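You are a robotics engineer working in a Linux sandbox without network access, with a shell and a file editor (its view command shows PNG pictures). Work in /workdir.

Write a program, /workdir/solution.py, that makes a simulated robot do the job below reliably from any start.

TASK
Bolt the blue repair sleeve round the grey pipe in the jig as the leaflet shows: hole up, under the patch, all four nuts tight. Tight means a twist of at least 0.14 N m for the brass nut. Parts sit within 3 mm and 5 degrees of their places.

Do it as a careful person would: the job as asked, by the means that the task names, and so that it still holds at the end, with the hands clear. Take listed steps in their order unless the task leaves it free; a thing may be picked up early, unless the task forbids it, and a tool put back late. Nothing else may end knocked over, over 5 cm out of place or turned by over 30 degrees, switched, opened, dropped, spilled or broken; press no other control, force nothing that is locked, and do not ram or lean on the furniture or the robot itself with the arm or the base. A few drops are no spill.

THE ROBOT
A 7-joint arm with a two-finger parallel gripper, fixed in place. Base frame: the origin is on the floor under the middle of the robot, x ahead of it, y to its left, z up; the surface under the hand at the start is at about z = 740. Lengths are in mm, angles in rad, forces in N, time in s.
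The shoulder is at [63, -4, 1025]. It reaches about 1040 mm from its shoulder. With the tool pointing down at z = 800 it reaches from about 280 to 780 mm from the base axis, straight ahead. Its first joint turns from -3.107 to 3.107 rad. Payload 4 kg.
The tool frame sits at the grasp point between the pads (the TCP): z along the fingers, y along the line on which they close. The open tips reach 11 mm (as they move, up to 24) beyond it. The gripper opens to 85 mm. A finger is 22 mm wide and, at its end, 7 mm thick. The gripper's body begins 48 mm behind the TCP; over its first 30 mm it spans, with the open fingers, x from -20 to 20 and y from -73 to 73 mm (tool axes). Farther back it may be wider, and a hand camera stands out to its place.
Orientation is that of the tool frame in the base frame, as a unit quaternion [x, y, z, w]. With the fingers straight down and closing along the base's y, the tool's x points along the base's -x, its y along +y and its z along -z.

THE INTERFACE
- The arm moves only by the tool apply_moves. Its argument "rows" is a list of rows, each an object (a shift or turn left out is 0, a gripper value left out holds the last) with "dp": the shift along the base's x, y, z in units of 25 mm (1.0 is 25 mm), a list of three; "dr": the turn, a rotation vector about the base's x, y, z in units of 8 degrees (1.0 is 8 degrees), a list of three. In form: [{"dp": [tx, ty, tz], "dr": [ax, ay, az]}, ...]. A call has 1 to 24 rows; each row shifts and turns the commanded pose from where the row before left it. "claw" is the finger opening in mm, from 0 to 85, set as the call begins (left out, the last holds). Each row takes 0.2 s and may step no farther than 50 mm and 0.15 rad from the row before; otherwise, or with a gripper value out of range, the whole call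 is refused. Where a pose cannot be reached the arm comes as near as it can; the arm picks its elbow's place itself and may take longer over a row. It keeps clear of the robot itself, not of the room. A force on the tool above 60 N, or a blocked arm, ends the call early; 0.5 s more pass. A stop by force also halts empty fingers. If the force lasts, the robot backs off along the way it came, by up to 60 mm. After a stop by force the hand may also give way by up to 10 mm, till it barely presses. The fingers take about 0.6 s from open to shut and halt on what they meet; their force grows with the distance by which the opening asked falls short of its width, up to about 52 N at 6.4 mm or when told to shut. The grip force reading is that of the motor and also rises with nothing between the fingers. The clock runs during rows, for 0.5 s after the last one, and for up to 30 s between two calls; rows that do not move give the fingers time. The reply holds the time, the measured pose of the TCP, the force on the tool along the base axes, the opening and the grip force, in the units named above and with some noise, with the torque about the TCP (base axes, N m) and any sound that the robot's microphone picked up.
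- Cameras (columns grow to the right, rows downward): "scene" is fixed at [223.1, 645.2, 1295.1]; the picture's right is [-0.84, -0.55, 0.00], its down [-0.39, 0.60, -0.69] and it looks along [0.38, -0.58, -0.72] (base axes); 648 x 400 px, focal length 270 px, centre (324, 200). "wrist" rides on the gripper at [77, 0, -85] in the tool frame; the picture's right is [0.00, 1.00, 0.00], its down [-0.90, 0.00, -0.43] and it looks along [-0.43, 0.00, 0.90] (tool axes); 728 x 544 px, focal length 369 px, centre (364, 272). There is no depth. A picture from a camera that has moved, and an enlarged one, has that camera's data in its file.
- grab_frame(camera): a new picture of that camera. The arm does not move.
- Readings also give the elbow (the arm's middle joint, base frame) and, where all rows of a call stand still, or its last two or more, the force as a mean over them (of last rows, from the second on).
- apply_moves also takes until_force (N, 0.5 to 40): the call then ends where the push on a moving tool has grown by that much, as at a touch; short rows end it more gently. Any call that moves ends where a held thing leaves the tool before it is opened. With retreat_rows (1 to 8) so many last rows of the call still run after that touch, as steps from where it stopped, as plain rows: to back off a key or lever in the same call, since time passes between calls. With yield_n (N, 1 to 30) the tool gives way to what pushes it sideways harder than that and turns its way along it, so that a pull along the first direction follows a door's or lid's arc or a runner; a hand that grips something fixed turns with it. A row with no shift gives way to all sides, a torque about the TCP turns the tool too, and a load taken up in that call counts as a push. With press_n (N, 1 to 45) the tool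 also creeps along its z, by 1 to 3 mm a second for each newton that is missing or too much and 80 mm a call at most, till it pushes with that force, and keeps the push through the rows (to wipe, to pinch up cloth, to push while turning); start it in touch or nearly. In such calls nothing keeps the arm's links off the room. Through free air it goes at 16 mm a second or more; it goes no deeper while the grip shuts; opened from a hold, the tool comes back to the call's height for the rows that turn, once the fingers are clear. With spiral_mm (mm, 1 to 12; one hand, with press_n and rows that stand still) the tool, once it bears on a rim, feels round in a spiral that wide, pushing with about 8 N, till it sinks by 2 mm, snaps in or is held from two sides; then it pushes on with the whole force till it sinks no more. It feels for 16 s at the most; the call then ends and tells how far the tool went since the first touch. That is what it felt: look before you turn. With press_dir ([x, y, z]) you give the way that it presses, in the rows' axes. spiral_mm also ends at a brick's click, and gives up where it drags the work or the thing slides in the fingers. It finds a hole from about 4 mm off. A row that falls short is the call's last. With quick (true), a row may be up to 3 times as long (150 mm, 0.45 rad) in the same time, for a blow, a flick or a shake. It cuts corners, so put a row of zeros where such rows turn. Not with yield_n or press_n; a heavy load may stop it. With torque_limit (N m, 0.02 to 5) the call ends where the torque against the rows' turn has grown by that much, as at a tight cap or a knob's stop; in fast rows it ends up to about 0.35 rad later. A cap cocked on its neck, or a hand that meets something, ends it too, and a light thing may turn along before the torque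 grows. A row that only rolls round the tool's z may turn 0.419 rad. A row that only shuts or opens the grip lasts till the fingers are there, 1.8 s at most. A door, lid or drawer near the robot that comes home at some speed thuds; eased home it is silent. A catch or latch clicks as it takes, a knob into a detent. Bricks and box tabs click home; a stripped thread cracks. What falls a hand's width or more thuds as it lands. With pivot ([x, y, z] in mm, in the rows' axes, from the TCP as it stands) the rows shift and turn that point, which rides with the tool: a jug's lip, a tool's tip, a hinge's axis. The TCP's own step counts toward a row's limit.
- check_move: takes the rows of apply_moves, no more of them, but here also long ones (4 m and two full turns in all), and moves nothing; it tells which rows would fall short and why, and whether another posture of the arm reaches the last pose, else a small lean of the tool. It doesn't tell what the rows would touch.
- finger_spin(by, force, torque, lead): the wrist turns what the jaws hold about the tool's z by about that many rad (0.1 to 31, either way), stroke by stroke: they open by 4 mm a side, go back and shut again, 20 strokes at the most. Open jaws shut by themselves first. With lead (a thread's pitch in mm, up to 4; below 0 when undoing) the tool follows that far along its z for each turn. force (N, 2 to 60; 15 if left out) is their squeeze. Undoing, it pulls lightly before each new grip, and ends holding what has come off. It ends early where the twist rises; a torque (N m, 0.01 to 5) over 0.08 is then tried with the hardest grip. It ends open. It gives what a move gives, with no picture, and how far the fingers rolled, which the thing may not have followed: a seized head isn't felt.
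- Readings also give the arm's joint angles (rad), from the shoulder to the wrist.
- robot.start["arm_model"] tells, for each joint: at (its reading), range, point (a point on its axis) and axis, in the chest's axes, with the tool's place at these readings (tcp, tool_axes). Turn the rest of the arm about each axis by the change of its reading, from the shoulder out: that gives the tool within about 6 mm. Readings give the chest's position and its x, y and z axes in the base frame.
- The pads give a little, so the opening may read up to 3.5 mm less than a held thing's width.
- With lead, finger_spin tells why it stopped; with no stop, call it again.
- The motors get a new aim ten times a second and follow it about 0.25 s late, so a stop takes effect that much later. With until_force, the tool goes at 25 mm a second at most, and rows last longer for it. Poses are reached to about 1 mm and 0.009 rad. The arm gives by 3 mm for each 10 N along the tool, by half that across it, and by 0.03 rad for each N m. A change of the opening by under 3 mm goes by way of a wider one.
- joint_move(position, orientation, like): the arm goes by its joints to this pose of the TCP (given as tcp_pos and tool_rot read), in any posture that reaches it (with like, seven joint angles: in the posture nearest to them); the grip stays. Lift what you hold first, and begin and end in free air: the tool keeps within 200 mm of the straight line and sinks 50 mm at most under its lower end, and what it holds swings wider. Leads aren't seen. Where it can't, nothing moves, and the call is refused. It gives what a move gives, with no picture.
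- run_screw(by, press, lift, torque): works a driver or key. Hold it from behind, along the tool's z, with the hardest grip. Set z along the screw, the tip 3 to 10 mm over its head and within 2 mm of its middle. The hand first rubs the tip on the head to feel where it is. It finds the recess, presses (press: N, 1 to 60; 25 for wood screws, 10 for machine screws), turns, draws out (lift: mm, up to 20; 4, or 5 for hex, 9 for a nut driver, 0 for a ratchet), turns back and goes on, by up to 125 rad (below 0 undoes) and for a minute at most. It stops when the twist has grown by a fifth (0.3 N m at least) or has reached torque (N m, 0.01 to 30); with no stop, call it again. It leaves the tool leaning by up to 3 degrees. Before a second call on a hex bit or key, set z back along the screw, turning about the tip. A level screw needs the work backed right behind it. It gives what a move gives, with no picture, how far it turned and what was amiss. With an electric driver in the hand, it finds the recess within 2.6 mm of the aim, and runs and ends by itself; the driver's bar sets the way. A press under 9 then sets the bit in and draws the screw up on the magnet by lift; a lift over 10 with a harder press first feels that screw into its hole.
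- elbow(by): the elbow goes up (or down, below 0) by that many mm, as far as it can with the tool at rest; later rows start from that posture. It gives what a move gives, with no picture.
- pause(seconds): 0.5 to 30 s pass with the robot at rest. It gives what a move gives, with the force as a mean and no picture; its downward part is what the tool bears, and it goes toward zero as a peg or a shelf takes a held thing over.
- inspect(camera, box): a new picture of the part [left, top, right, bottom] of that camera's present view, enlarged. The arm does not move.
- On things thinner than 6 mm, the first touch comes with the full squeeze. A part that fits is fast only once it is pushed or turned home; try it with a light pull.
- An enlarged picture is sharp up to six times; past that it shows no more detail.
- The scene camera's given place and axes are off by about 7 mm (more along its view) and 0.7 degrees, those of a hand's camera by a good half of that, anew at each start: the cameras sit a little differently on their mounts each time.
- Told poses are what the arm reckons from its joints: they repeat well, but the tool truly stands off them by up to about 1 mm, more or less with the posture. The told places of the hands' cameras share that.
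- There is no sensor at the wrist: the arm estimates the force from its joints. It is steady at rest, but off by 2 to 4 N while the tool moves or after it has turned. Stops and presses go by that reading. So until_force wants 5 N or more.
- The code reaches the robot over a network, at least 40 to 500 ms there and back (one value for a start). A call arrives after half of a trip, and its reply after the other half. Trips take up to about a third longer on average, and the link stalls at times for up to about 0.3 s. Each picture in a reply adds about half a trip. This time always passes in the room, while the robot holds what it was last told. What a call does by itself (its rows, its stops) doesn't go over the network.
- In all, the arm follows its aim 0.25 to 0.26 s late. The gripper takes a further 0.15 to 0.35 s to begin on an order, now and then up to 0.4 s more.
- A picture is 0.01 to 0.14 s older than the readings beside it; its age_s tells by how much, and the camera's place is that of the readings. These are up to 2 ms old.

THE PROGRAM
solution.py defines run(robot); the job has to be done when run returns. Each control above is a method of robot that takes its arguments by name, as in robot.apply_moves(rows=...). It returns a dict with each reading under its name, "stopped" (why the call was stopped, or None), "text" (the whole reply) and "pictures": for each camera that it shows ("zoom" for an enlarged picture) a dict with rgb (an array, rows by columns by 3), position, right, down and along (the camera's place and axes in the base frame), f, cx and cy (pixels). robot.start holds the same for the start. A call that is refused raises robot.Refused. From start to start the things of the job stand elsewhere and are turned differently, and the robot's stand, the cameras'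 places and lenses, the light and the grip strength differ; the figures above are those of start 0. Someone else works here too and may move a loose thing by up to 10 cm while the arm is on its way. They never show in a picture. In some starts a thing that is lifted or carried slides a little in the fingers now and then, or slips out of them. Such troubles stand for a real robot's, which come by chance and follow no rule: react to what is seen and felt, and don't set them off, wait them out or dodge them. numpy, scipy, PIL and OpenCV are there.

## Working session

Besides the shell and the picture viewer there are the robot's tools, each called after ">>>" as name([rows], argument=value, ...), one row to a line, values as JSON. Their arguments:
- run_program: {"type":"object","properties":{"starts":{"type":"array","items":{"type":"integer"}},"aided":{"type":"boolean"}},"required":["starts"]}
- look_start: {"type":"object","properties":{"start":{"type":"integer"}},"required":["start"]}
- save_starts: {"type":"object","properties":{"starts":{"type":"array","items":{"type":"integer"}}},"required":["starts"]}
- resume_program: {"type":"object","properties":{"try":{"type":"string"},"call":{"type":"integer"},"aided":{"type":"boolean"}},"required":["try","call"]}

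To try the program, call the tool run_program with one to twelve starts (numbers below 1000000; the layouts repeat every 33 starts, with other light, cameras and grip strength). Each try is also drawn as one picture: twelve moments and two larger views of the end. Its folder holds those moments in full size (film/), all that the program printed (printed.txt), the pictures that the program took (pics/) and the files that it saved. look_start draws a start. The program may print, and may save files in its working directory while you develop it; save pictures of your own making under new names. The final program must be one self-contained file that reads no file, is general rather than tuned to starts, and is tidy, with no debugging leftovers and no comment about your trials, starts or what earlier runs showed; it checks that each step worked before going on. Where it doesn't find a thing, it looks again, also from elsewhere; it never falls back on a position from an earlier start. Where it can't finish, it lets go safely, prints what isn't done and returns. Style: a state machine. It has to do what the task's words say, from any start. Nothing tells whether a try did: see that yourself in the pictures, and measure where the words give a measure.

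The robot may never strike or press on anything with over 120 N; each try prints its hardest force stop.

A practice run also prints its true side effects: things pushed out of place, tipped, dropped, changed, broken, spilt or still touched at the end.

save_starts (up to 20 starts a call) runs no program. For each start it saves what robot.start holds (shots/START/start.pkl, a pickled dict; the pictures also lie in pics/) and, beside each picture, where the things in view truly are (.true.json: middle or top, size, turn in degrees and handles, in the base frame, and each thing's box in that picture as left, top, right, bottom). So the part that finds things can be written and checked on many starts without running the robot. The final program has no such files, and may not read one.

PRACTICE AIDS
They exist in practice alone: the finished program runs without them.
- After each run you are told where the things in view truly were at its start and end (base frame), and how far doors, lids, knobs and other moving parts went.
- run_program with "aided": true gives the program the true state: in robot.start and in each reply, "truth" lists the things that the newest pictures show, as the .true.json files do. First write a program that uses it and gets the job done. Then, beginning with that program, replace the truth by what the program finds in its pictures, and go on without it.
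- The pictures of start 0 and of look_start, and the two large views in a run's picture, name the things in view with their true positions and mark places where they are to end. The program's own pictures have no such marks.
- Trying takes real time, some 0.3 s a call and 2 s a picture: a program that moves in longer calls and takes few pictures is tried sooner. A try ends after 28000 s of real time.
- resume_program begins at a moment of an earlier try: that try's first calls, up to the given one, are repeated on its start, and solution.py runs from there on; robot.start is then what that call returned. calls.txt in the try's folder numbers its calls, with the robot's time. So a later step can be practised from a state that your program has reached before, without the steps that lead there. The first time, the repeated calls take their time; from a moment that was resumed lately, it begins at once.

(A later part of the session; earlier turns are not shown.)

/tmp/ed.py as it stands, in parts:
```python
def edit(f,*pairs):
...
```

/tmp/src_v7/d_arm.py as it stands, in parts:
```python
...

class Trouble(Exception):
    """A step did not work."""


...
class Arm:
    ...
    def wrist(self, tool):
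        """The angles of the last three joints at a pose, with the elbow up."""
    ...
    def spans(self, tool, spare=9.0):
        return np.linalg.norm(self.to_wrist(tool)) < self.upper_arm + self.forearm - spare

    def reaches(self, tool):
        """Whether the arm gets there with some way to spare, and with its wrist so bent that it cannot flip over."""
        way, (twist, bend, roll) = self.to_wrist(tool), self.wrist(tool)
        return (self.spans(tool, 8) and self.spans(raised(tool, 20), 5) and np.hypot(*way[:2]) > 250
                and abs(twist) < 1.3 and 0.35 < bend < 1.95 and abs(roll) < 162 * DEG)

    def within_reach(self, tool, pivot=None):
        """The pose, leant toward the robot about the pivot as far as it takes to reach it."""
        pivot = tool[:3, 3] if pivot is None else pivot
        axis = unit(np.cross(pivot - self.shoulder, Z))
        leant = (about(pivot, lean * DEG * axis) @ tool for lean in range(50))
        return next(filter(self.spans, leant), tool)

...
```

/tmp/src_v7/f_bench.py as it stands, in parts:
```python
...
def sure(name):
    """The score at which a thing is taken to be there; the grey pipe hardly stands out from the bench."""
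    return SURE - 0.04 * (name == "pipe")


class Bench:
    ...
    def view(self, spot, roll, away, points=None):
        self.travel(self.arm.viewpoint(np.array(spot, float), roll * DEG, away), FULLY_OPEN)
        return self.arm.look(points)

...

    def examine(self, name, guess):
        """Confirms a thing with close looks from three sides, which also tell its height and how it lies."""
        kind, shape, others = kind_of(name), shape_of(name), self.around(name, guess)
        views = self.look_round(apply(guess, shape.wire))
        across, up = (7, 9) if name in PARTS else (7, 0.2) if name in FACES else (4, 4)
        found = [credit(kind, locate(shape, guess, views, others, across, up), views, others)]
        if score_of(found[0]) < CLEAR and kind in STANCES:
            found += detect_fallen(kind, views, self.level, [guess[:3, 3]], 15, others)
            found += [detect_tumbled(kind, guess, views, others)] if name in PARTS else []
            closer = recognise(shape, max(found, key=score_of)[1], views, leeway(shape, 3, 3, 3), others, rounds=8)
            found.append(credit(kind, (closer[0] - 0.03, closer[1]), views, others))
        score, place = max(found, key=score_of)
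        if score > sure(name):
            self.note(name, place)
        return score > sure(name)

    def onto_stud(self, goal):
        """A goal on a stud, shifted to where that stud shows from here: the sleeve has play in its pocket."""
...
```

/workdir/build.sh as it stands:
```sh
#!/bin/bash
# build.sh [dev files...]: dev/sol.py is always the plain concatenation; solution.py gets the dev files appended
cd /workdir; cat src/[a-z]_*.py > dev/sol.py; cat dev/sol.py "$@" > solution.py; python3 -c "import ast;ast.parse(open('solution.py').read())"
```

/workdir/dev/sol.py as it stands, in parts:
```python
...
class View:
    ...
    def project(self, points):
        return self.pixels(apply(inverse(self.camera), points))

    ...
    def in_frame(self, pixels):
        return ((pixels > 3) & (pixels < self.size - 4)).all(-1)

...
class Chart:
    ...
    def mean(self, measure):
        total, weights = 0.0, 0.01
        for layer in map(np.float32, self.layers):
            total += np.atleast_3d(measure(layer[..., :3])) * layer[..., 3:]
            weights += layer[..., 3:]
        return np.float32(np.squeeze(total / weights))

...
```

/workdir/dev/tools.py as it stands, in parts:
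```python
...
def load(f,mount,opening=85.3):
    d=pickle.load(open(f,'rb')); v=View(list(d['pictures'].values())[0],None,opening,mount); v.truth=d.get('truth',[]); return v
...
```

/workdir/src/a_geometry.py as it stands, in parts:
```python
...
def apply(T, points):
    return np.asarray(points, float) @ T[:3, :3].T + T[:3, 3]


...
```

>>> run_program(starts=[231,234,236,239,242,244,247,248,249,251])

```text
start 231: the program ran to its end; ended at 1318 s after 395 calls; force stops 0; side effects: none; picture: runs/016_start231/film.png
truly, at the start (base frame, mm): studded lower shell middle [441.0, 131.0, 766.0], turned 142.0 degrees; holed grey pipe middle [416.0, 508.0, 753.0], turned 15.0 degrees; rubber patch middle [408.0, 389.0, 748.0], turned 34.0 degrees; arched upper shell middle [585.0, 101.0, 750.0], turned -78.0 degrees; thick washer middle [521.0, 334.0, 767.0], turned -82.0 degrees; thick washer middle [527.0, 295.0, 767.0], turned -82.0 degrees; thick washer middle [533.0, 255.0, 767.0], turned -82.0 degrees; brass nut middle [482.0, 328.0, 771.0], turned -82.0 degrees; brass nut middle [488.0, 289.0, 771.0], turned -82.0 degrees; brass nut middle [493.0, 249.0, 771.0], turned -82.0 degrees; tee socket wrench middle [715.0, 88.0, 808.0], turned -81.0 degrees; wrench block middle [715.0, 88.0, 760.0], turned -81.0 degrees; peg board middle [504.0, 312.0, 755.0], turned -82.0 degrees
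truly, at the end (base frame, mm): studded lower shell middle [605.0, 280.0, 776.0], turned 90.0 degrees; holed grey pipe middle [605.0, 280.0, 772.0], turned -90.0 degrees; arched upper shell middle [606.0, 280.0, 782.0], turned -90.0 degrees; thick washer middle [636.0, 297.0, 793.0], turned -96.0 degrees; thick washer middle [575.0, 264.0, 793.0], turned -83.0 degrees; thick washer middle [636.0, 263.0, 793.0], turned -82.0 degrees; thick washer middle [574.0, 297.0, 793.0], turned -86.0 degrees; brass nut middle [636.0, 298.0, 800.0], turned 65.0 degrees; brass nut middle [575.0, 263.0, 800.0], turned 66.0 degrees; brass nut middle [636.0, 264.0, 800.0], turned 66.0 degrees; brass nut middle [575.0, 297.0, 800.0], turned 82.0 degrees; peg board middle [504.0, 312.0, 755.0], turned -82.0 degrees; tee socket wrench middle [715.0, 88.0, 808.0], turned -81.0 degrees; wrench block middle [715.0, 88.0, 760.0], turned -81.0 degrees; pipe rest middle [545.0, 512.0, 752.0], turned 21.0 degrees; sleeve leaflet middle [897.0, 312.0, 873.0], turned -91.0 degrees
The sleeve is bolted on.

start 234: the program ran to its end; ended at 1488 s after 442 calls; force stops 0; side effects: none; picture: runs/016_start234/film.png
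truly, at the start (base frame, mm): studded lower shell middle [599.0, 126.0, 766.0], turned 160.0 degrees; holed grey pipe middle [577.0, 280.0, 753.0], turned 103.0 degrees; rubber patch middle [805.0, 343.0, 748.0], turned -145.0 degrees; arched upper shell middle [700.0, 98.0, 750.0], turned -170.0 degrees; thick washer middle [518.0, 357.0, 767.0], turned -90.0 degrees; thick washer middle [518.0, 317.0, 767.0], turned -90.0 degrees; thick washer middle [518.0, 277.0, 767.0], turned -90.0 degrees; thick washer middle [518.0, 237.0, 767.0], turned -90.0 degrees; brass nut middle [478.0, 357.0, 771.0], turned -90.0 degrees; brass nut middle [478.0, 317.0, 771.0], turned -90.0 degrees; brass nut middle [478.0, 277.0, 771.0], turned -90.0 degrees; brass nut middle [478.0, 237.0, 771.0], turned -90.0 degrees; peg board middle [498.0, 297.0, 755.0], turned -90.0 degrees
truly, at the end (base frame, mm): studded lower shell middle [705.0, 280.0, 776.0], turned 90.0 degrees; holed grey pipe middle [705.0, 279.0, 772.0], turned 90.0 degrees; arched upper shell middle [705.0, 279.0, 782.0], turned 90.0 degrees; thick washer middle [736.0, 297.0, 793.0], turned 37.0 degrees; thick washer middle [675.0, 263.0, 793.0], turned -95.0 degrees; thick washer middle [736.0, 263.0, 793.0], turned -94.0 degrees; thick washer middle [675.0, 296.0, 793.0], turned -85.0 degrees; brass nut middle [736.0, 297.0, 800.0], turned -10.0 degrees; brass nut middle [675.0, 263.0, 800.0], turned 50.0 degrees; brass nut middle [736.0, 263.0, 800.0], turned 95.0 degrees; brass nut middle [675.0, 297.0, 800.0], turned 65.0 degrees; tee socket wrench middle [824.0, 76.0, 808.0], turned -74.0 degrees; pipe rest middle [710.0, 480.0, 752.0], turned 0.0 degrees; peg board middle [498.0, 297.0, 755.0],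 turned -90.0 degrees; wrench block middle [824.0, 76.0, 760.0], turned -74.0 degrees; sleeve leaflet middle [977.0, 367.0, 873.0], turned -95.0 degrees
upper_shell: the arm stopped (stopped in row 10: the held thing left the tool; the commanded pose is now the measured one)
nuts: the arm stopped (stopped in row 13: the held thing left the tool; the commanded pose is now the measured one)
The sleeve is bolted on.

start 236: the program ran to its end; ended at 1350 s after 346 calls; force stops 0; side effects: none; picture: runs/016_start236/film.png
truly, at the start (base frame, mm): studded lower shell middle [597.0, 62.0, 766.0], turned -50.0 degrees; holed grey pipe middle [495.0, 455.0, 753.0], turned 105.0 degrees; rubber patch middle [477.0, 398.0, 748.0], turned 97.0 degrees; arched upper shell middle [792.0, 283.0, 750.0], turned 11.0 degrees; thick washer middle [554.0, 246.0, 767.0], turned -94.0 degrees; thick washer middle [551.0, 206.0, 767.0], turned -94.0 degrees; thick washer middle [548.0, 167.0, 767.0], turned -94.0 degrees; brass nut middle [511.0, 209.0, 771.0], turned -94.0 degrees; brass nut middle [508.0, 169.0, 771.0], turned -94.0 degrees; tee socket wrench middle [735.0, 49.0, 808.0], turned -103.0 degrees; wrench block middle [735.0, 49.0, 760.0], turned -103.0 degrees; peg board middle [532.0, 228.0, 755.0], turned -94.0 degrees
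truly, at the end (base frame, mm): studded lower shell middle [705.0, 231.0, 776.0], turned -90.0 degrees; holed grey pipe middle [705.0, 230.0, 772.0], turned 90.0 degrees; arched upper shell middle [705.0, 231.0, 782.0], turned 90.0 degrees; thick washer middle [675.0, 214.0, 793.0], turned -102.0 degrees; thick washer middle [735.0, 247.0, 793.0], turned -98.0 degrees; thick washer middle [675.0, 247.0, 793.0], turned -101.0 degrees; thick washer middle [736.0, 214.0, 793.0], turned -105.0 degrees; brass nut middle [675.0, 213.0, 800.0], turned 49.0 degrees; brass nut middle [736.0, 248.0, 800.0], turned -26.0 degrees; brass nut middle [675.0, 247.0, 800.0], turned 67.0 degrees; brass nut middle [736.0, 214.0, 800.0], turned 66.0 degrees; tee socket wrench middle [735.0, 49.0, 808.0], turned -103.0 degrees; peg board middle [532.0, 228.0, 755.0], turned -94.0 degrees; wrench block middle [735.0, 49.0, 760.0], turned -103.0 degrees; pipe rest middle [710.0, 430.0, 752.0], turned 0.0 degrees; sleeve leaflet middle [975.0, 227.0, 873.0], turned -95.0 degrees
The sleeve is bolted on.

start 239: the program ran to its end; ended at 1455 s after 387 calls; force stops 0; side effects: none; picture: runs/016_start239/film.png
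truly, at the start (base frame, mm): studded lower shell middle [383.0, 75.0, 766.0], turned 166.0 degrees; holed grey pipe middle [552.0, 240.0, 770.0], turned -24.0 degrees; rubber patch middle [409.0, 416.0, 748.0], turned -27.0 degrees; arched upper shell middle [517.0, 53.0, 750.0], turned -151.0 degrees; thick washer middle [415.0, 306.0, 767.0], turned -88.0 degrees; thick washer middle [416.0, 266.0, 767.0], turned -88.0 degrees; thick washer middle [418.0, 226.0, 767.0], turned -88.0 degrees; thick washer middle [419.0, 186.0, 767.0], turned -88.0 degrees; brass nut middle [375.0, 305.0, 771.0], turned -88.0 degrees; brass nut middle [376.0, 265.0, 771.0], turned -88.0 degrees; brass nut middle [378.0, 225.0, 771.0], turned -88.0 degrees; brass nut middle [379.0, 185.0, 771.0], turned -88.0 degrees; peg board middle [397.0, 246.0, 755.0], turned -88.0 degrees; purple drip tube middle [412.0, 514.0, 744.0]; pipe rest middle [560.0, 430.0, 752.0], turned 0.0 degrees; purple plug middle [511.0, 490.0, 747.0], turned -90.0 degrees
truly, at the end (base frame, mm): studded lower shell middle [555.0, 230.0, 776.0], turned 90.0 degrees; holed grey pipe middle [555.0, 230.0, 772.0], turned 90.0 degrees; arched upper shell middle [555.0, 230.0, 782.0], turned -90.0 degrees; thick washer middle [585.0, 247.0, 793.0], turned -108.0 degrees; thick washer middle [525.0, 213.0, 793.0], turned -104.0 degrees; thick washer middle [586.0, 213.0, 793.0], turned -69.0 degrees; thick washer middle [525.0, 247.0, 793.0], turned -91.0 degrees; brass nut middle [586.0, 247.0, 800.0], turned 49.0 degrees; brass nut middle [525.0, 213.0, 800.0], turned 49.0 degrees; brass nut middle [586.0, 213.0, 800.0], turned 66.0 degrees; brass nut middle [525.0, 247.0, 800.0], turned 66.0 degrees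; tee socket wrench middle [630.0, 76.0, 808.0], turned -99.0 degrees; peg board middle [397.0, 246.0, 755.0], turned -88.0 degrees; wrench block middle [630.0, 76.0, 760.0], turned -99.0 degrees; pipe rest middle [560.0, 433.0, 752.0], turned 1.0 degrees; sleeve leaflet middle [832.0, 314.0, 873.0], turned -100.0 degrees
nuts: the arm stopped (stopped in row 10: the held thing left the tool; the commanded pose is now the measured one)
The sleeve is bolted on.

start 242: the program ran to its end; ended at 1258 s after 381 calls; force stops 0; side effects: none; picture: runs/016_start242/film.png
truly, at the start (base frame, mm): studded lower shell middle [396.0, 1.0, 766.0], turned -145.0 degrees; holed grey pipe middle [504.0, 405.0, 758.0], turned -83.0 degrees; rubber patch middle [391.0, 310.0, 748.0], turned 150.0 degrees; arched upper shell middle [539.0, -9.0, 750.0], turned -112.0 degrees; thick washer middle [462.0, 231.0, 767.0], turned -88.0 degrees; thick washer middle [463.0, 191.0, 767.0], turned -88.0 degrees; thick washer middle [464.0, 151.0, 767.0], turned -88.0 degrees; thick washer middle [465.0, 111.0, 767.0], turned -88.0 degrees; brass nut middle [422.0, 230.0, 771.0], turned -88.0 degrees; brass nut middle [423.0, 190.0, 771.0], turned -88.0 degrees; brass nut middle [424.0, 150.0, 771.0], turned -88.0 degrees; brass nut middle [425.0, 110.0, 771.0], turned -88.0 degrees; tee socket wrench middle [650.0, 19.0, 808.0], turned -94.0 degrees; wrench block middle [650.0, 19.0, 760.0], turned -94.0 degrees; peg board middle [444.0, 171.0, 755.0], turned -88.0 degrees
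truly, at the end (base frame, mm): studded lower shell middle [555.0, 180.0, 776.0], turned -90.0 degrees; holed grey pipe middle [555.0, 180.0, 772.0], turned -90.0 degrees; rubber patch middle [555.0, 179.0, 780.0], turned 90.0 degrees; arched upper shell middle [555.0, 181.0, 782.0], turned -89.0 degrees; thick washer middle [585.0, 197.0, 793.0], turned -92.0 degrees; thick washer middle [525.0, 163.0, 793.0], turned -106.0 degrees; thick washer middle [586.0, 163.0, 793.0], turned -97.0 degrees; thick washer middle [525.0, 196.0, 793.0], turned -76.0 degrees; brass nut middle [586.0, 197.0, 800.0], turned 49.0 degrees; brass nut middle [525.0, 163.0, 800.0], turned 65.0 degrees; brass nut middle [586.0, 163.0, 800.0], turned 66.0 degrees; brass nut middle [525.0, 197.0, 800.0], turned 82.0 degrees; tee socket wrench middle [650.0, 19.0, 808.0], turned -94.0 degrees; peg board middle [443.0, 171.0, 755.0], turned -88.0 degrees; wrench block middle [650.0, 19.0, 760.0], turned -94.0 degrees; pipe rest middle [516.0, 368.0, 752.0], turned 21.0 degrees
The sleeve is bolted on.

start 244: the program ran to its end; ended at 1270 s after 385 calls; force stops 0; side effects: none; picture: runs/016_start244/film.png
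truly, at the start (base frame, mm): studded lower shell middle [426.0, 104.0, 766.0], turned 49.0 degrees; holed grey pipe middle [592.0, 337.0, 763.0], turned -164.0 degrees; rubber patch middle [437.0, 493.0, 748.0], turned -177.0 degrees; arched upper shell middle [560.0, 97.0, 750.0], turned 55.0 degrees; thick washer middle [435.0, 430.0, 767.0], turned -89.0 degrees; thick washer middle [436.0, 390.0, 767.0], turned -89.0 degrees; thick washer middle [437.0, 350.0, 767.0], turned -89.0 degrees; thick washer middle [438.0, 310.0, 767.0], turned -89.0 degrees; brass nut middle [395.0, 429.0, 771.0], turned -89.0 degrees; brass nut middle [396.0, 389.0, 771.0], turned -89.0 degrees; brass nut middle [397.0, 349.0, 771.0], turned -89.0 degrees; brass nut middle [398.0, 309.0, 771.0], turned -89.0 degrees; tee socket wrench middle [661.0, 71.0, 808.0], turned -95.0 degrees; wrench block middle [661.0, 71.0, 760.0], turned -95.0 degrees; peg board middle [416.0, 370.0, 755.0], turned -89.0 degrees
truly, at the end (base frame, mm): studded lower shell middle [605.0, 280.0, 776.0], turned 90.0 degrees; holed grey pipe middle [605.0, 279.0, 772.0], turned 90.0 degrees; rubber patch middle [605.0, 279.0, 780.0], turned 90.0 degrees; arched upper shell middle [605.0, 280.0, 782.0], turned 90.0 degrees; thick washer middle [635.0, 296.0, 793.0], turned -94.0 degrees; thick washer middle [575.0, 263.0, 793.0], turned -102.0 degrees; thick washer middle [635.0, 263.0, 793.0], turned -90.0 degrees; thick washer middle [574.0, 297.0, 793.0], turned -97.0 degrees; brass nut middle [635.0, 297.0, 800.0], turned 33.0 degrees; brass nut middle [574.0, 263.0, 800.0], turned 48.0 degrees; brass nut middle [635.0, 263.0, 800.0], turned 50.0 degrees; brass nut middle [574.0, 297.0, 800.0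], turned 50.0 degrees; tee socket wrench middle [661.0, 71.0, 808.0], turned -95.0 degrees; pipe rest middle [610.0, 482.0, 752.0], turned 0.0 degrees; peg board middle [416.0, 370.0, 755.0], turned -89.0 degrees; sleeve leaflet middle [873.0, 337.0, 873.0], turned -91.0 degrees
The sleeve is bolted on.

start 247: the program ran to its end; ended at 1385 s after 398 calls; force stops 0; side effects: none; picture: runs/016_start247/film.png
truly, at the start (base frame, mm): studded lower shell middle [495.0, 145.0, 766.0], turned -22.0 degrees; holed grey pipe middle [512.0, 514.0, 757.0], turned -87.0 degrees; rubber patch middle [475.0, 457.0, 748.0], turned 136.0 degrees; arched upper shell middle [641.0, 123.0, 750.0], turned -106.0 degrees; thick washer middle [512.0, 369.0, 767.0], turned -96.0 degrees; thick washer middle [508.0, 329.0, 767.0], turned -96.0 degrees; thick washer middle [504.0, 289.0, 767.0], turned -96.0 degrees; thick washer middle [500.0, 249.0, 767.0], turned -96.0 degrees; brass nut middle [473.0, 373.0, 771.0], turned -96.0 degrees; brass nut middle [469.0, 333.0, 771.0], turned -96.0 degrees; brass nut middle [464.0, 293.0, 771.0], turned -96.0 degrees; brass nut middle [460.0, 253.0, 771.0], turned -96.0 degrees; peg board middle [486.0, 311.0, 755.0], turned -96.0 degrees; purple drip tube middle [512.0, 614.0, 744.0]
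truly, at the end (base frame, mm): studded lower shell middle [655.0, 330.0, 776.0], turned -90.0 degrees; holed grey pipe middle [655.0, 330.0, 772.0], turned -90.0 degrees; rubber patch middle [655.0, 329.0, 780.0], turned 90.0 degrees; arched upper shell middle [655.0, 330.0, 782.0], turned -91.0 degrees; thick washer middle [685.0, 347.0, 793.0], turned -106.0 degrees; thick washer middle [625.0, 313.0, 793.0], turned -105.0 degrees; thick washer middle [685.0, 313.0, 793.0], turned -90.0 degrees; thick washer middle [625.0, 347.0, 793.0], turned -91.0 degrees; brass nut middle [686.0, 347.0, 800.0], turned 49.0 degrees; brass nut middle [625.0, 313.0, 800.0], turned 50.0 degrees; brass nut middle [686.0, 313.0, 800.0], turned 50.0 degrees; brass nut middle [625.0, 347.0, 800.0], turned 66.0 degrees; tee socket wrench middle [760.0, 204.0, 808.0], turned -90.0 degrees; wrench block middle [760.0, 204.0, 760.0], turned -90.0 degrees; peg board middle [486.0, 311.0, 755.0], turned -96.0 degrees; pipe rest middle [660.0, 530.0, 752.0], turned 0.0 degrees
patch: the fingers did not close on the patch
The sleeve is bolted on.

start 248: the program ran to its end; ended at 1766 s after 551 calls; force stops 0; side effects: none; picture: runs/016_start248/film.png
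truly, at the start (base frame, mm): studded lower shell middle [417.0, 32.0, 766.0], turned -147.0 degrees; holed grey pipe middle [463.0, 518.0, 757.0], turned 78.0 degrees; rubber patch middle [350.0, 364.0, 748.0], turned -14.0 degrees; arched upper shell middle [561.0, 67.0, 750.0], turned -68.0 degrees; thick washer middle [426.0, 284.0, 767.0], turned -93.0 degrees; thick washer middle [424.0, 244.0, 767.0], turned -93.0 degrees; thick washer middle [422.0, 204.0, 767.0], turned -93.0 degrees; thick washer middle [419.0, 164.0, 767.0], turned -93.0 degrees; brass nut middle [386.0, 286.0, 771.0], turned -93.0 degrees; brass nut middle [384.0, 246.0, 771.0], turned -93.0 degrees; brass nut middle [382.0, 206.0, 771.0], turned -93.0 degrees; brass nut middle [379.0, 166.0, 771.0], turned -93.0 degrees; peg board middle [403.0, 225.0, 755.0], turned -93.0 degrees; pipe rest middle [478.0, 459.0, 752.0], turned 12.0 degrees; purple plug middle [419.0, 508.0, 747.0], turned -78.0 degrees; purple drip tube middle [317.0, 511.0, 744.0]
truly, at the end (base frame, mm): studded lower shell middle [555.0, 230.0, 776.0], turned -90.0 degrees; holed grey pipe middle [555.0, 229.0, 772.0], turned 90.0 degrees; arched upper shell middle [555.0, 231.0, 782.0], turned -90.0 degrees; thick washer middle [585.0, 247.0, 793.0], turned -98.0 degrees; thick washer middle [524.0, 213.0, 793.0], turned -105.0 degrees; thick washer middle [585.0, 214.0, 793.0], turned -106.0 degrees; thick washer middle [524.0, 247.0, 793.0], turned -84.0 degrees; brass nut middle [585.0, 247.0, 800.0], turned 49.0 degrees; brass nut middle [524.0, 213.0, 800.0], turned 51.0 degrees; brass nut middle [585.0, 213.0, 800.0], turned 52.0 degrees; brass nut middle [524.0, 247.0, 800.0], turned 66.0 degrees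; peg board middle [403.0, 225.0, 755.0], turned -93.0 degrees; tee socket wrench middle [667.0, 24.0, 808.0], turned -109.0 degrees; pipe rest middle [478.0, 459.0, 752.0], turned 12.0 degrees; sleeve leaflet middle [844.0, 280.0, 873.0], turned -84.0 degrees; wrench block middle [667.0, 24.0, 760.0], turned -109.0 degrees
patch: the arm stopped (stopped in row 9: the held thing left the tool; the commanded pose is now the measured one)
patch: the arm stopped (out of reach)
recover: the arm stopped (out of reach)
recover: the arm stopped (out of reach)
recover: the arm stopped (out of reach)
The sleeve is bolted on.

start 249: the program ran to its end; ended at 1241 s after 360 calls; force stops 0; side effects: none; picture: runs/016_start249/film.png
truly, at the start (base frame, mm): studded lower shell middle [508.0, 44.0, 766.0], turned 38.0 degrees; holed grey pipe middle [686.0, 299.0, 763.0], turned 19.0 degrees; rubber patch middle [487.0, 356.0, 748.0], turned 180.0 degrees; arched upper shell middle [627.0, 11.0, 750.0], turned -86.0 degrees; thick washer middle [533.0, 282.0, 767.0], turned -108.0 degrees; thick washer middle [520.0, 244.0, 767.0], turned -108.0 degrees; thick washer middle [507.0, 206.0, 767.0], turned -108.0 degrees; thick washer middle [495.0, 168.0, 767.0], turned -108.0 degrees; brass nut middle [495.0, 295.0, 771.0], turned -108.0 degrees; brass nut middle [482.0, 257.0, 771.0], turned -108.0 degrees; brass nut middle [469.0, 219.0, 771.0], turned -108.0 degrees; brass nut middle [457.0, 181.0, 771.0], turned -108.0 degrees; peg board middle [495.0, 232.0, 755.0], turned -108.0 degrees; purple drip tube middle [512.0, 514.0, 744.0]; purple plug middle [611.0, 490.0, 747.0], turned -90.0 degrees; pipe rest middle [660.0, 430.0,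 752.0], turned 0.0 degrees
truly, at the end (base frame, mm): studded lower shell middle [655.0, 230.0, 776.0], turned 90.0 degrees; holed grey pipe middle [655.0, 229.0, 772.0], turned 90.0 degrees; rubber patch middle [655.0, 228.0, 780.0], turned 90.0 degrees; arched upper shell middle [655.0, 230.0, 782.0], turned -90.0 degrees; thick washer middle [686.0, 248.0, 793.0], turned -129.0 degrees; thick washer middle [625.0, 214.0, 793.0], turned -128.0 degrees; thick washer middle [686.0, 214.0, 793.0], turned -122.0 degrees; thick washer middle [624.0, 247.0, 793.0], turned -109.0 degrees; brass nut middle [686.0, 247.0, 800.0], turned 35.0 degrees; brass nut middle [625.0, 213.0, 800.0], turned 33.0 degrees; brass nut middle [686.0, 213.0, 800.0], turned 36.0 degrees; brass nut middle [625.0, 247.0, 800.0], turned 51.0 degrees; peg board middle [495.0, 232.0, 755.0], turned -108.0 degrees; tee socket wrench middle [752.0, 36.0, 808.0], turned -80.0 degrees; pipe rest middle [660.0, 431.0, 752.0], turned -1.0 degrees; wrench block middle [752.0, 36.0, 760.0], turned -80.0 degrees
The sleeve is bolted on.

start 251: the program ran to its end; ended at 1287 s after 359 calls; force stops 0; side effects: none; picture: runs/016_start251/film.png
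truly, at the start (base frame, mm): studded lower shell middle [546.0, 36.0, 766.0], turned -92.0 degrees; holed grey pipe middle [710.0, 229.0, 770.0], turned -1.0 degrees; rubber patch middle [626.0, 360.0, 748.0], turned -166.0 degrees; arched upper shell middle [683.0, 51.0, 750.0], turned -61.0 degrees; thick washer middle [552.0, 377.0, 767.0], turned -91.0 degrees; thick washer middle [552.0, 337.0, 767.0], turned -91.0 degrees; thick washer middle [551.0, 297.0, 767.0], turned -91.0 degrees; thick washer middle [551.0, 257.0, 767.0], turned -91.0 degrees; brass nut middle [512.0, 378.0, 771.0], turned -91.0 degrees; brass nut middle [512.0, 338.0, 771.0], turned -91.0 degrees; brass nut middle [511.0, 298.0, 771.0], turned -91.0 degrees; brass nut middle [511.0, 258.0, 771.0], turned -91.0 degrees; peg board middle [531.0, 318.0, 755.0], turned -91.0 degrees; tee socket wrench middle [827.0, 16.0, 808.0], turned -93.0 degrees
truly, at the end (base frame, mm): studded lower shell middle [705.0, 231.0, 776.0], turned -90.0 degrees; holed grey pipe middle [705.0, 230.0, 772.0], turned -90.0 degrees; arched upper shell middle [705.0, 231.0, 782.0], turned -90.0 degrees; thick washer middle [675.0, 214.0, 793.0], turned -108.0 degrees; thick washer middle [735.0, 248.0, 793.0], turned -110.0 degrees; thick washer middle [674.0, 248.0, 793.0], turned -110.0 degrees; thick washer middle [736.0, 214.0, 793.0], turned -108.0 degrees; brass nut middle [674.0, 213.0, 800.0], turned 50.0 degrees; brass nut middle [735.0, 248.0, 800.0], turned 125.0 degrees; brass nut middle [674.0, 247.0, 800.0], turned 51.0 degrees; brass nut middle [735.0, 214.0, 800.0], turned 52.0 degrees; peg board middle [531.0, 318.0, 755.0], turned -91.0 degrees; pipe rest middle [710.0, 432.0, 752.0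], turned -1.0 degrees; tee socket wrench middle [827.0, 16.0, 808.0], turned -93.0 degrees; sleeve leaflet middle [970.0, 321.0, 873.0], turned -92.0 degrees; wrench block middle [827.0, 16.0, 760.0], turned -93.0 degrees
The sleeve is bolted on.
```

```bash
cd /workdir/runs/016_start248; ls; grep -n -i -E "reach|left the tool|joint_move|elbow" calls.txt | cut -c1-260 | head -30
```

```text
calls.txt
film
film.png
pics
printed.txt
solution.py
2:2 6.0 s joint_move
27:27 51.5 s elbow
36:36 86.7 s elbow
40:40 93.6 s elbow
46:46 107.0 s elbow
60:60 142.8 s elbow
106:106 233.9 s elbow
111:111 247.6 s elbow
125:125 280.4 s elbow
130:130 293.8 s elbow
144:144 326.3 s elbow
149:149 340.4 s elbow
163:163 374.2 s elbow
168:168 387.3 s elbow
213:213 463.9 s elbow
221:221 485.7 s elbow
229:229 502.0 s elbow
237:237 529.4 s elbow
242:242 542.1 s elbow
254:254 615.9 s elbow
264:264 634.8 s elbow
268:268 643.2 s elbow
272:272 652.4 s elbow
297:297 700.2 s elbow
301:301 706.6 s elbow
307:307 719.9 s elbow
543:543 1751.2 s elbow
549:549 1764.5 s elbow
```

View /workdir/runs/016_start248/film.png

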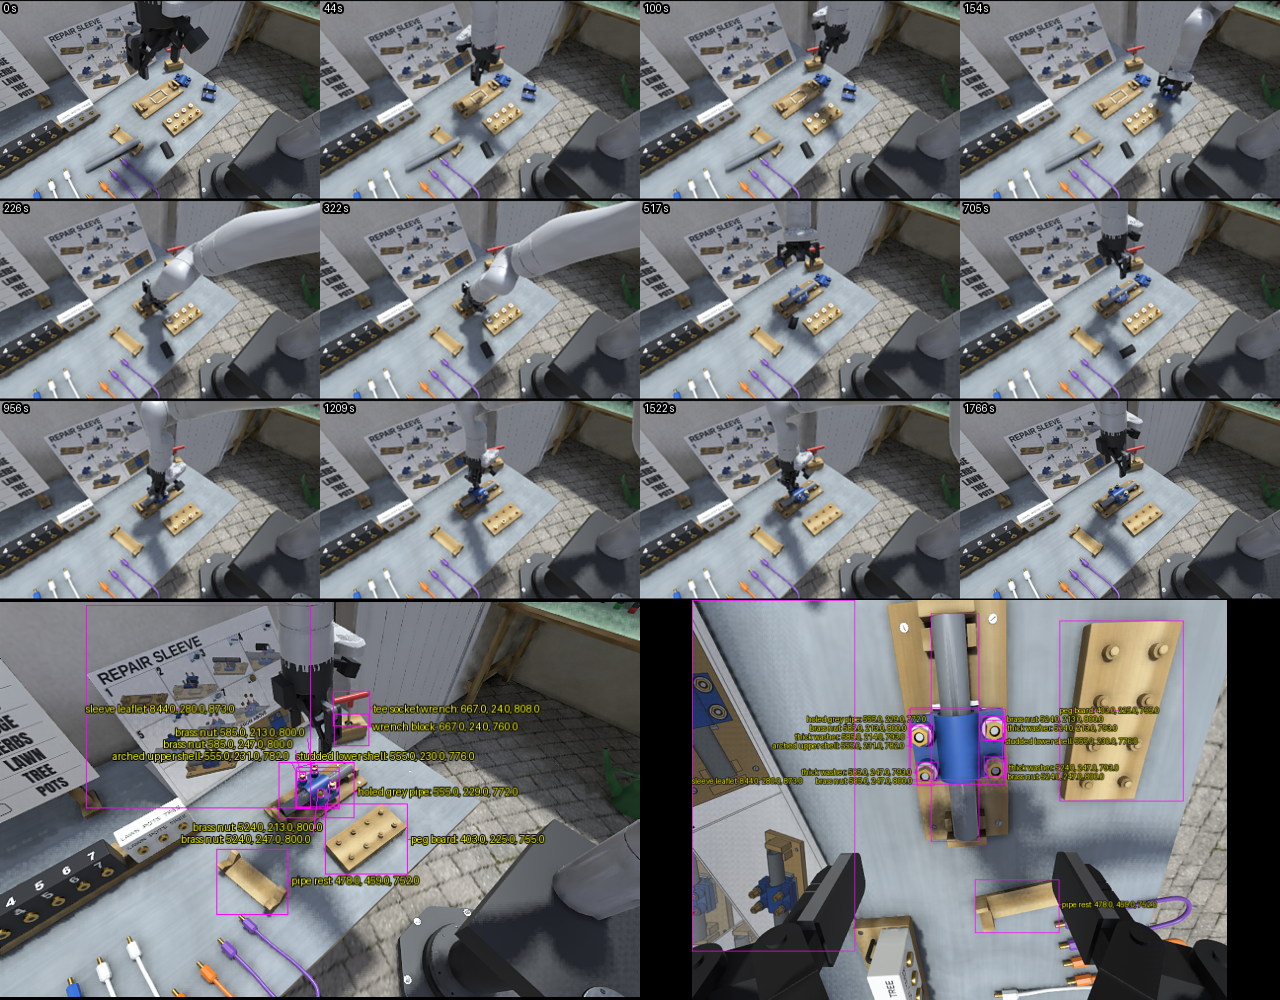

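```bash
cd /workdir/runs/016_start248; sed -n '226,320p' calls.txt | awk '{printf "%s:%s:%s ",$1,int($2),substr($4,1,3)}'; echo; ls pics | grep -v json | sed -n '60,100p' | tr '\n' ' '; python3 - <<'E'
import json,glob,numpy as np
for f in sorted(glob.glob('pics/*.json'))[62:100]:
    p=json.load(open(f)); R=np.c_[p['right'],p['down'],p['along']]; z=R@[0,-0.43,0.9]; x=R@[0,-.9,-.43]
    print(f[5:8],np.round(np.array(p['position'])-77*x+85*z),z.round(2),x.round(2))
E
```

```text
226:495:app 227:495:ins 228:500:app 229:502:elb 230:503:app 231:503:ins 232:516:app 233:517:ins 234:521:app 235:522:ins 236:527:app 237:529:elb 238:530:app 239:530:ins 240:538:app 241:540:app 242:542:elb 243:543:app 244:543:ins 245:544:ins 246:572:app 247:573:ins 248:601:app 249:603:app 250:605:app 251:607:app 252:607:ins 253:613:app 254:615:elb 255:617:app 256:617:ins 257:619:app 258:621:app 259:623:app 260:624:app 261:628:app 262:628:ins 263:633:app 264:634:elb 265:636:app 266:636:ins 267:641:app 268:643:elb 269:644:app 270:644:ins 271:650:app 272:652:elb 273:653:app 274:653:ins 275:655:app 276:658:app 277:660:app 278:661:app 279:662:ins 280:668:app 281:670:app 282:670:ins 283:672:app 284:674:app 285:675:app 286:677:app 287:678:ins 288:680:app 289:681:app 290:682:app 291:683:app 292:688:app 293:688:ins 294:693:app 295:693:ins 296:698:app 297:700:elb 298:701:app 299:701:ins 300:705:app 301:706:elb 302:707:app 303:708:ins 304:712:app 305:713:ins 306:718:app 307:719:elb 308:721:app 309:721:ins 310:726:app 311:726:ins 312:727:ins 313:732:app 314:732:ins 315:734:app 316:737:app 317:738:app 318:740:app 319:740:ins 320:744:app 
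218_zoom.png 220_zoom.png 228_zoom.png 231_zoom.png 232_zoom.png 234_zoom.png 239_zoom.png 245_zoom.png 247_zoom.png 251_zoom.png 253_zoom.png 256_zoom.png 260_zoom.png 262_zoom.png 264_zoom.png 268_zoom.png 271_zoom.png 273_zoom.png 277_zoom.png 282_zoom.png 283_zoom.png 287_zoom.png 293_zoom.png 297_zoom.png 303_zoom.png 308_zoom.png 312_zoom.png 316_zoom.png 321_zoom.png 325_zoom.png 330_zoom.png 336_zoom.png 338_zoom.png 342_zoom.png 347_zoom.png 349_zoom.png 353_zoom.png 355_zoom.png 356_zoom.png 358_zoom.png 363_zoom.png 231 [554. 184. 847.] [-0. -0. -1.] [-0.  1. -0.]
232 [554. 184. 847.] [-0. -0. -1.] [-0.  1. -0.]
234 [351. 365. 825.] [ 0.  0. -1.] [0.24 0.97 0.  ]
239 [351. 366. 786.] [ 0.  0. -1.] [0.24 0.97 0.  ]
245 [345. 381. 904.] [ 0.  0. -1.] [ 0.37 -0.93 -0.  ]
247 [341. 356. 904.] [ 0.01  0.   -1.  ] [0.62 0.78 0.01]
251 [365. 364. 904.] [-0. -0. -1.] [-0.99  0.15  0.  ]
253 [ 384.  336. 1031.] [-0.  0. -1.] [-0.96  0.27  0.  ]
256 [ 417.  345. 1031.] [-0.  0. -1.] [ 0.71  0.7  -0.  ]
260 [ 408.  312. 1031.] [-0. -0. -1.] [ 0.24 -0.97  0.  ]
262 [467. 349. 903.] [ 0.  0. -1.] [ 0.16 -0.98 -0.  ]
264 [459. 326. 904.] [-0.    0.01 -1.  ] [0.77 0.63 0.  ]
268 [482. 329. 904.] [ 0.  0. -1.] [-0.93  0.36 -0.  ]
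271 [567. 222. 928.] [-0.  0. -1.] [-0.82  0.57  0.  ]
273 [541. 226. 928.] [ 0.    0.01 -1.  ] [0.9  0.42 0.01]
277 [557. 246. 928.] [-0.  0. -1.] [-0.09 -0.99 -0.  ]
282 [554. 183. 847.] [-0.    0.01 -1.  ] [-0.    1.    0.01]
283 [554. 183. 847.] [-0.    0.01 -1.  ] [-0.    1.    0.01]
287 [428. 364. 815.] [ 0.48 -0.35 -0.8 ] [-0.34  0.77 -0.54]
293 [439. 355. 797.] [ 0.49 -0.35 -0.8 ] [-0.34  0.76 -0.54]
297 [371. 358. 833.] [-0.8   0.21 -0.55] [-0.53  0.15  0.83]
303 [363. 361. 924.] [-0.  0. -1.] [-0.99  0.15  0.  ]
308 [339. 352. 924.] [ 0.01  0.   -1.  ] [0.62 0.78 0.01]
312 [343. 376. 924.] [-0. -0. -1.] [ 0.37 -0.93  0.  ]
316 [297. 375. 822.] [ 0.75 -0.16 -0.64] [ 0.62 -0.14  0.77]
321 [316. 371. 807.] [ 0.74 -0.17 -0.64] [ 0.63 -0.14  0.76]
325 [351. 385. 812.] [-0.16 -0.62 -0.76] [ 0.2   0.74 -0.64]
330 [360. 420. 807.] [-0.16 -0.62 -0.76] [ 0.2   0.74 -0.64]
336 [359. 364. 913.] [-0.  0. -1.] [-0.99  0.14  0.  ]
338 [336. 354. 913.] [ 0.    0.01 -1.  ] [0.61 0.79 0.01]
342 [340. 379. 912.] [ 0. -0. -1.] [ 0.37 -0.93  0.  ]
347 [557. 245. 929.] [-0. -0. -1.] [-0.09 -0.99  0.  ]
349 [542. 225. 928.] [ 0. -0. -1.] [ 0.91  0.42 -0.  ]
353 [567. 222. 928.] [ 0.  0. -1.] [-0.82  0.57 -0.  ]
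355 [555. 184. 847.] [ 0.    0.01 -1.  ] [0.   1.   0.01]
356 [555. 184. 847.] [ 0.    0.01 -1.  ] [0.   1.   0.01]
358 [347. 367. 825.] [-0.  0. -1.] [-0.98  0.21  0.  ]
363 [347. 368. 786.] [-0.  0. -1.] [-0.98  0.21  0.  ]
```

```bash
cd /workdir/runs/016_start248; python3 - <<'E'
import json,glob,numpy as np
ns=[int(l.split()[0]) for l in open('calls.txt') if 'inspect' in l or 'grab' in l]
fs=[f for f in sorted(glob.glob('pics/*.json')) if '000_' not in f]
print(len(ns),len(fs),[(n,f[5:8]) for n,f in zip(ns,fs) if 240<n<300])
E
cd /workdir; cp solution.py /tmp/solution_v7.py; cat > solution.py <<'E'
def run(robot):
    print(robot.start["text"][:900])
E
```

```text
182 182 [(244, '282'), (245, '283'), (247, '287'), (252, '293'), (256, '297'), (262, '303'), (266, '308'), (270, '312'), (274, '316'), (279, '321'), (282, '325'), (287, '330'), (293, '336'), (295, '338'), (299, '342')]
```

>>> resume_program(try="016_start248", call=289)

```text
start 248: the program ran to its end; ended at 682 s after 0 calls; force stops 0; side effects: none; picture: runs/017_start248/film.png
truly, at the start (base frame, mm): studded lower shell middle [417.0, 32.0, 766.0], turned -147.0 degrees; holed grey pipe middle [463.0, 518.0, 757.0], turned 78.0 degrees; rubber patch middle [350.0, 364.0, 748.0], turned -14.0 degrees; arched upper shell middle [561.0, 67.0, 750.0], turned -68.0 degrees; thick washer middle [426.0, 284.0, 767.0], turned -93.0 degrees; thick washer middle [424.0, 244.0, 767.0], turned -93.0 degrees; thick washer middle [422.0, 204.0, 767.0], turned -93.0 degrees; thick washer middle [419.0, 164.0, 767.0], turned -93.0 degrees; brass nut middle [386.0, 286.0, 771.0], turned -93.0 degrees; brass nut middle [384.0, 246.0, 771.0], turned -93.0 degrees; brass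 nut middle [382.0, 206.0, 771.0], turned -93.0 degrees; brass nut middle [379.0, 166.0, 771.0], turned -93.0 degrees; peg board middle [403.0, 225.0, 755.0], turned -93.0 degrees; pipe rest middle [478.0, 459.0, 752.0], turned 12.0 degrees; purple plug middle [419.0, 508.0, 747.0], turned -78.0 degrees; purple drip tube middle [317.0, 511.0, 744.0]
truly, at the end (base frame, mm): studded lower shell middle [555.0, 230.0, 776.0], turned -90.0 degrees; holed grey pipe middle [555.0, 228.0, 772.0], turned 90.0 degrees; rubber patch middle [346.0, 367.0, 748.0], turned -102.0 degrees; arched upper shell middle [561.0, 67.0, 750.0], turned -68.0 degrees; thick washer middle [426.0, 283.0, 767.0], turned -94.0 degrees; thick washer middle [424.0, 244.0, 767.0], turned -93.0 degrees; thick washer middle [422.0, 204.0, 767.0], turned -93.0 degrees; thick washer middle [419.0, 164.0, 767.0], turned -93.0 degrees; brass nut middle [386.0, 286.0, 771.0], turned -93.0 degrees; brass nut middle [384.0, 246.0, 771.0], turned -93.0 degrees; brass nut middle [382.0, 206.0, 771.0], turned -93.0 degrees; brass nut middle [379.0, 166.0, 771.0], turned -93.0 degrees; purple plug middle [419.0, 508.0, 747.0], turned -78.0 degrees; purple drip tube middle [317.0, 511.0, 744.0]; pipe rest middle [478.0, 459.0, 752.0], turned 12.0 degrees; purple plug middle [409.0, 555.0, 747.0], turned -78.0 degrees
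clock: 681.8
tcp_pos: [360.1, 422.7, 886.2]
tool_rot: [0.756, 0.564, -0.255, 0.212]
wrist_force: [0.5, 1.5, 0.5]
wrist_torque: [-0.08, 0.19, -0.1]
gripper_width: 84.8
gripper_force: 0.0
joint angles: [1.147, 1.201, 0.4, 0.55, -0.101, 2.051, 0.391]
elbow: [226.9, 356.0, 1174.0]
out of reach, approached as far as the arm can: row 2 (row 2: joint 6 at its end (1 is at the shoulder); short by 11.0 mm and 0.017 rad)
joints allow a turn about the tool's z of: [3.491, -2.793]
chest position: [0.1, 0.0, 1024.6]
chest axes: [[1.0, 0.0, 0.0], [0.0, 1.0, 0.0], [0.0, 0.0, 1.0]]
```

```bash
cd /workdir/dev; python3 - <<'E'
from ed import edit
edit('d_arm.py','        return next(filter(self.spans, leant), tool)','        return next((it for it in leant if self.spans(it) and self.wrist(it)[1] < MOST_BEND), tool)',
'0.35 < bend < 1.95 and','0.35 < bend < MOST_BEND and',
'class Trouble(Exception):','MOST_BEND = 1.95\n\n\nclass Trouble(Exception):')
E
cd ..; ./build.sh; cat > dev/poses.py <<'E'
import json,glob,numpy as np,sys
d='/workdir/runs/'+sys.argv[1]; a,b=int(sys.argv[2]),int(sys.argv[3])
ns=[int(l.split()[0]) for l in open(d+'/calls.txt') if 'inspect' in l or 'grab' in l]
fs=sorted([f for f in glob.glob(d+'/pics/*.json') if '/000_' not in f],key=lambda f:int(f.split('/')[-1].split('_')[0]))
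for n,f in zip(ns,fs):
    if a<=n<=b:
        p=json.load(open(f)); R=np.c_[p['right'],p['down'],p['along']]; z=R@[0,-0.43,0.9]; x=R@[0,-.9,-.43]
        print(f"{n}/{f.split('/')[-1].split('_')[0]}:",*np.round(np.array(p['position'])-77*x+85*z).astype(int),f'h{np.degrees(np.arctan2(x[1],x[0])):.0f} l{np.degrees(np.arccos(-z[2]/np.linalg.norm(z))):.0f}',end=' | ')
E
cat > dev/mont.py <<'E'
import sys,glob
from PIL import Image
d='/workdir/runs/'+sys.argv[1]; cols=int(sys.argv[2]); ims=[Image.open(glob.glob(f'{d}/pics/{int(n):03d}_*.png')[0]).convert('RGB').resize((400,300)) for n in sys.argv[3:]]
M=Image.new('RGB',(400*cols,300*((len(ims)+cols-1)//cols)))
for k,i in enumerate(ims): M.paste(i,(400*(k%cols),300*(k//cols)))
M.save('/workdir/pics/m.png')
E
python3 dev/poses.py 016_start247 90 190
```

```text
90/113: 655 382 847 h91 l0 | 92/115: 655 282 847 h90 l0 | 93/116: 656 282 848 h90 l0 | 95/119: 667 282 845 h90 l9 | 103/128: 618 281 837 h90 l30 | 105/130: 655 282 848 h90 l0 | 106/131: 655 281 848 h90 l0 | 108/134: 662 276 846 h90 l5 | 116/143: 622 277 839 h91 l27 | 118/145: 655 282 847 h90 l0 | 119/146: 655 282 848 h90 l0 | 123/151: 474 456 825 h46 l0 | 127/155: 473 465 908 h-73 l0 | 129/158: 466 451 908 h48 l1 | 133/162: 482 453 909 h168 l0 | 138/168: 444 502 805 h-52 l55 | 144/175: 504 484 928 h-73 l0 | 146/177: 497 469 928 h47 l0 | 150/182: 514 471 928 h167 l0 | 152/184: 662 323 933 h149 l0 | 154/187: 647 326 933 h29 l0 | 156/189: 657 338 933 h-91 l0 | 159/193: 654 281 848 h90 l0 | 160/194: 654 281 849 h90 l0 | 162/196: 525 468 826 h48 l0 | 167/201: 525 468 787 h48 l0 | 169/203: 653 329 852 h0 l0 | 172/207: 653 329 807 h0 l0 | 175/210: 653 329 863 h0 l0 | 176/211: 653 329 862 h0 l0 | 181/217: 640 123 819 h-107 l0 | 186/222: 641 123 780 h-106 l0 | 188/224: 655 330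 848 h-90 l0 | 
```

```bash
cd /workdir; python3 dev/mont.py 016_start247 3 151 155 162 168 175 196; sed -n '134,145p' runs/016_start247/calls.txt | tr '\n' ';'
```

```text
134 274.8 s apply_moves;135 279.5 s apply_moves;136 282.2 s elbow;137 283.4 s apply_moves;138 283.6 s inspect;139 285.2 s apply_moves;140 287.9 s apply_moves;141 289.6 s apply_moves;142 291.6 s apply_moves;143 295.1 s apply_moves;144 295.3 s inspect;145 300.1 s apply_moves;
```

View /workdir/pics/m.png

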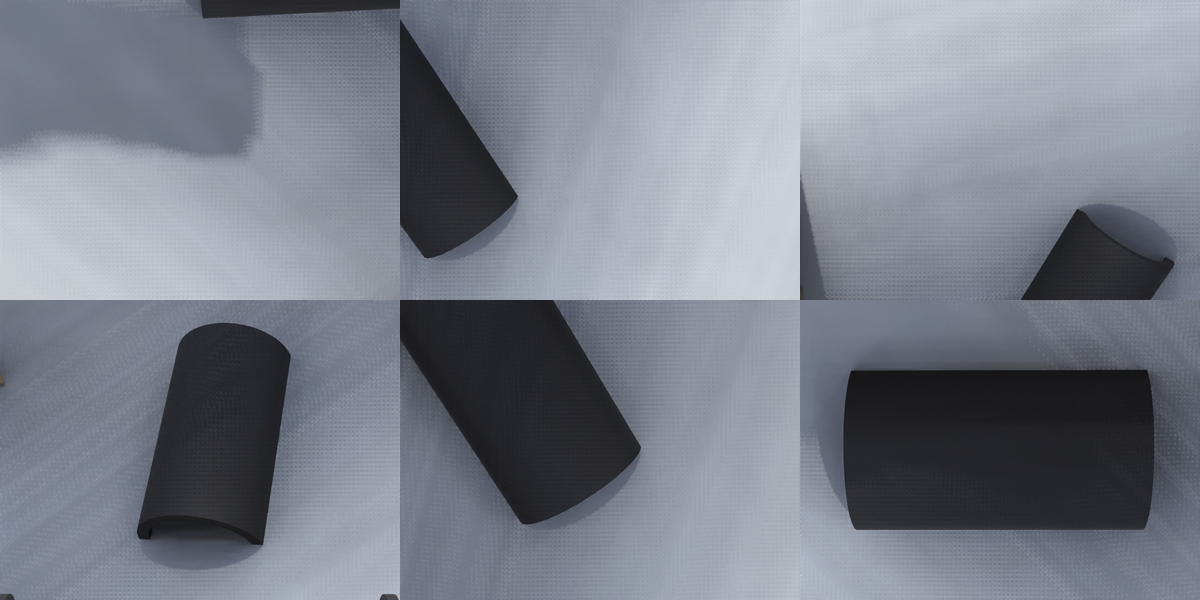

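```bash
cd /workdir/dev; python3 - <<'E'
from ed import edit
edit('f_bench.py','''    def examine(self, name, guess):
        """Confirms a thing with close looks from three sides, which also tell its height and how it lies."""''',
'''    def examine(self, name, guess, looks=3):
        """Confirms a thing with close looks from three sides, which also tell its height and how it lies.

        If the pictures cut some of it off, it is looked at anew.
        """''',
'''        score, place = max(found, key=score_of)
        if score > sure(name):
''','''        score, place = max(found, key=score_of)
        if score > sure(name):
            shown = np.mean([view.in_frame(view.project(apply(place, shape.sketch))) for view in views])
            if shown < 0.9 and looks > 1:
                return self.examine(name, place, looks - 1)
''')
E
cd ..; ./build.sh; grep -n "examine" dev/hooks*.py dev/s1[45].py dev/x5.py | cut -c1-200; cat dev/s15.py
```

```text
dev/hooks2.py:33:_wrap(Bench,'confirm',_conf('CONFIRM'),lambda *a,**k:STATE.update(recs=[])); _wrap(Bench,'examine',_conf('EXAMINE'),lambda *a,**k:STATE.update(recs=[]))

SCEN='''
DROPS={}
for L in range(21):
    rng=np.random.default_rng(1500+L); DROPS[L]={n:[float(np.clip(rng.uniform(-.1,1.15),0.001,.999))] for n in PARTS}
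FALSE={};OFFC={}
def hole_up(s): return s.patch
Job.hole_up=hole_up
def screw(s,name,tq):
    s.start_nut(name); r=s.arm.call("finger_spin", by=5, force=20, lead=PITCH, torque=tq); s.hand.let_go(); v=s.arm.look()
    log('STARTED',name,tru(name,s.seat(name))); SKIP.add(name); s.untried.remove(name)
Job.screw=screw
def true_up(s): s.bench.view(s.bench.places['jig'][:3,3]-40*X,0,350)
Job.true_up=true_up
'''
```

```bash
cd /workdir; sed -i 's/default_rng(1500+L)/default_rng(1800+L)/' dev/s15.py; ./build.sh dev/hooks.py dev/layouts.py dev/s15.py dev/x5.py dev/hooks2.py; cat dev/x5.py | head -50
```

```text
# dev: scenarios
exec(SCEN)
_fly=Arm.fly
def fly(s,poses,**o):
    poses=list(poses); j=JOB[0]; d=DROPS.get(layout(s.robot),{}).get(j.bench.held)
    if d and len(poses)>2:
        f=d.pop(0)
        if f is not None:
            P=np.array([p[:2,3] for p in poses]); L=np.linalg.norm(P-P[0],axis=1)
            k=max(1,int(np.searchsorted(L,f*L[-1]))); 
            mid=poses[k].copy(); mid[:2,3]=P[0]+f*(P[-1]-P[0])
            _fly(s,poses[:k]+[mid]); log('INJECT drop',j.bench.held,f,s.tool[:3,3])
            _fly(s,poses[k:],claw=min(j.hand.grip.width+6,85.)); s.claw(j.hand.grip.width-8); return
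    _fly(s,poses,**o)
Arm.fly=fly
_fin=Job.finish
def finish(s):
    _fin(s)
    for k in range(2):
        v=s.arm.look(); log('FINAL',[(t['name'][-5:],t['tilt']) for t in v.truth if t['name'] in('holed grey pipe','rubber patch','arched upper shell','studded lower shell')])
        if k<1: s.arm.call('pause',seconds=20)
Job.finish=finish
SKIP=set()
_seated=Job.seated
Job.seated=lambda s,n: n in SKIP or _seated(s,n)
_inst=Job.install
Job.install=lambda s,n: None if n in SKIP else _inst(s,n)
_gu=Job.give_up
def give_up(s):
    _gu(s); n=s.at_work()
    if n and n not in PARTS:
        log('SKIP',n); SKIP.add(n); SKIP.add('nut '+n[-1]); s.untried[:]=[u for u in s.untried if u not in SKIP]; return s.washers
Job.give_up=give_up
_rake=Hand.rake
def rake(s,name):
    log('RAKE',name,ps(s.bench.places[name]),'#%d'%s.arm.robot.n); return _rake(s,name)
Hand.rake=rake
_ws=Job.washers
def washers(s):
    f=FALSE.get(layout(s.arm.robot),{}).pop('peg board',None)
    if f is not None: s.bench.note('peg board',shift(*f)@s.bench.places['peg board']); log('INJECT false peg board')
    return _ws(s)
Job.washers=washers
_ls=Job.lower_shell
def lower_shell(s):
    for n in PARTS:
        f=FALSE.get(layout(s.arm.robot),{}).pop(n,None)
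        if f is not None: s.bench.places[n]=shift(*f)@s.bench.places[n]; log('INJECT false',n)
    return _ls(s)
```

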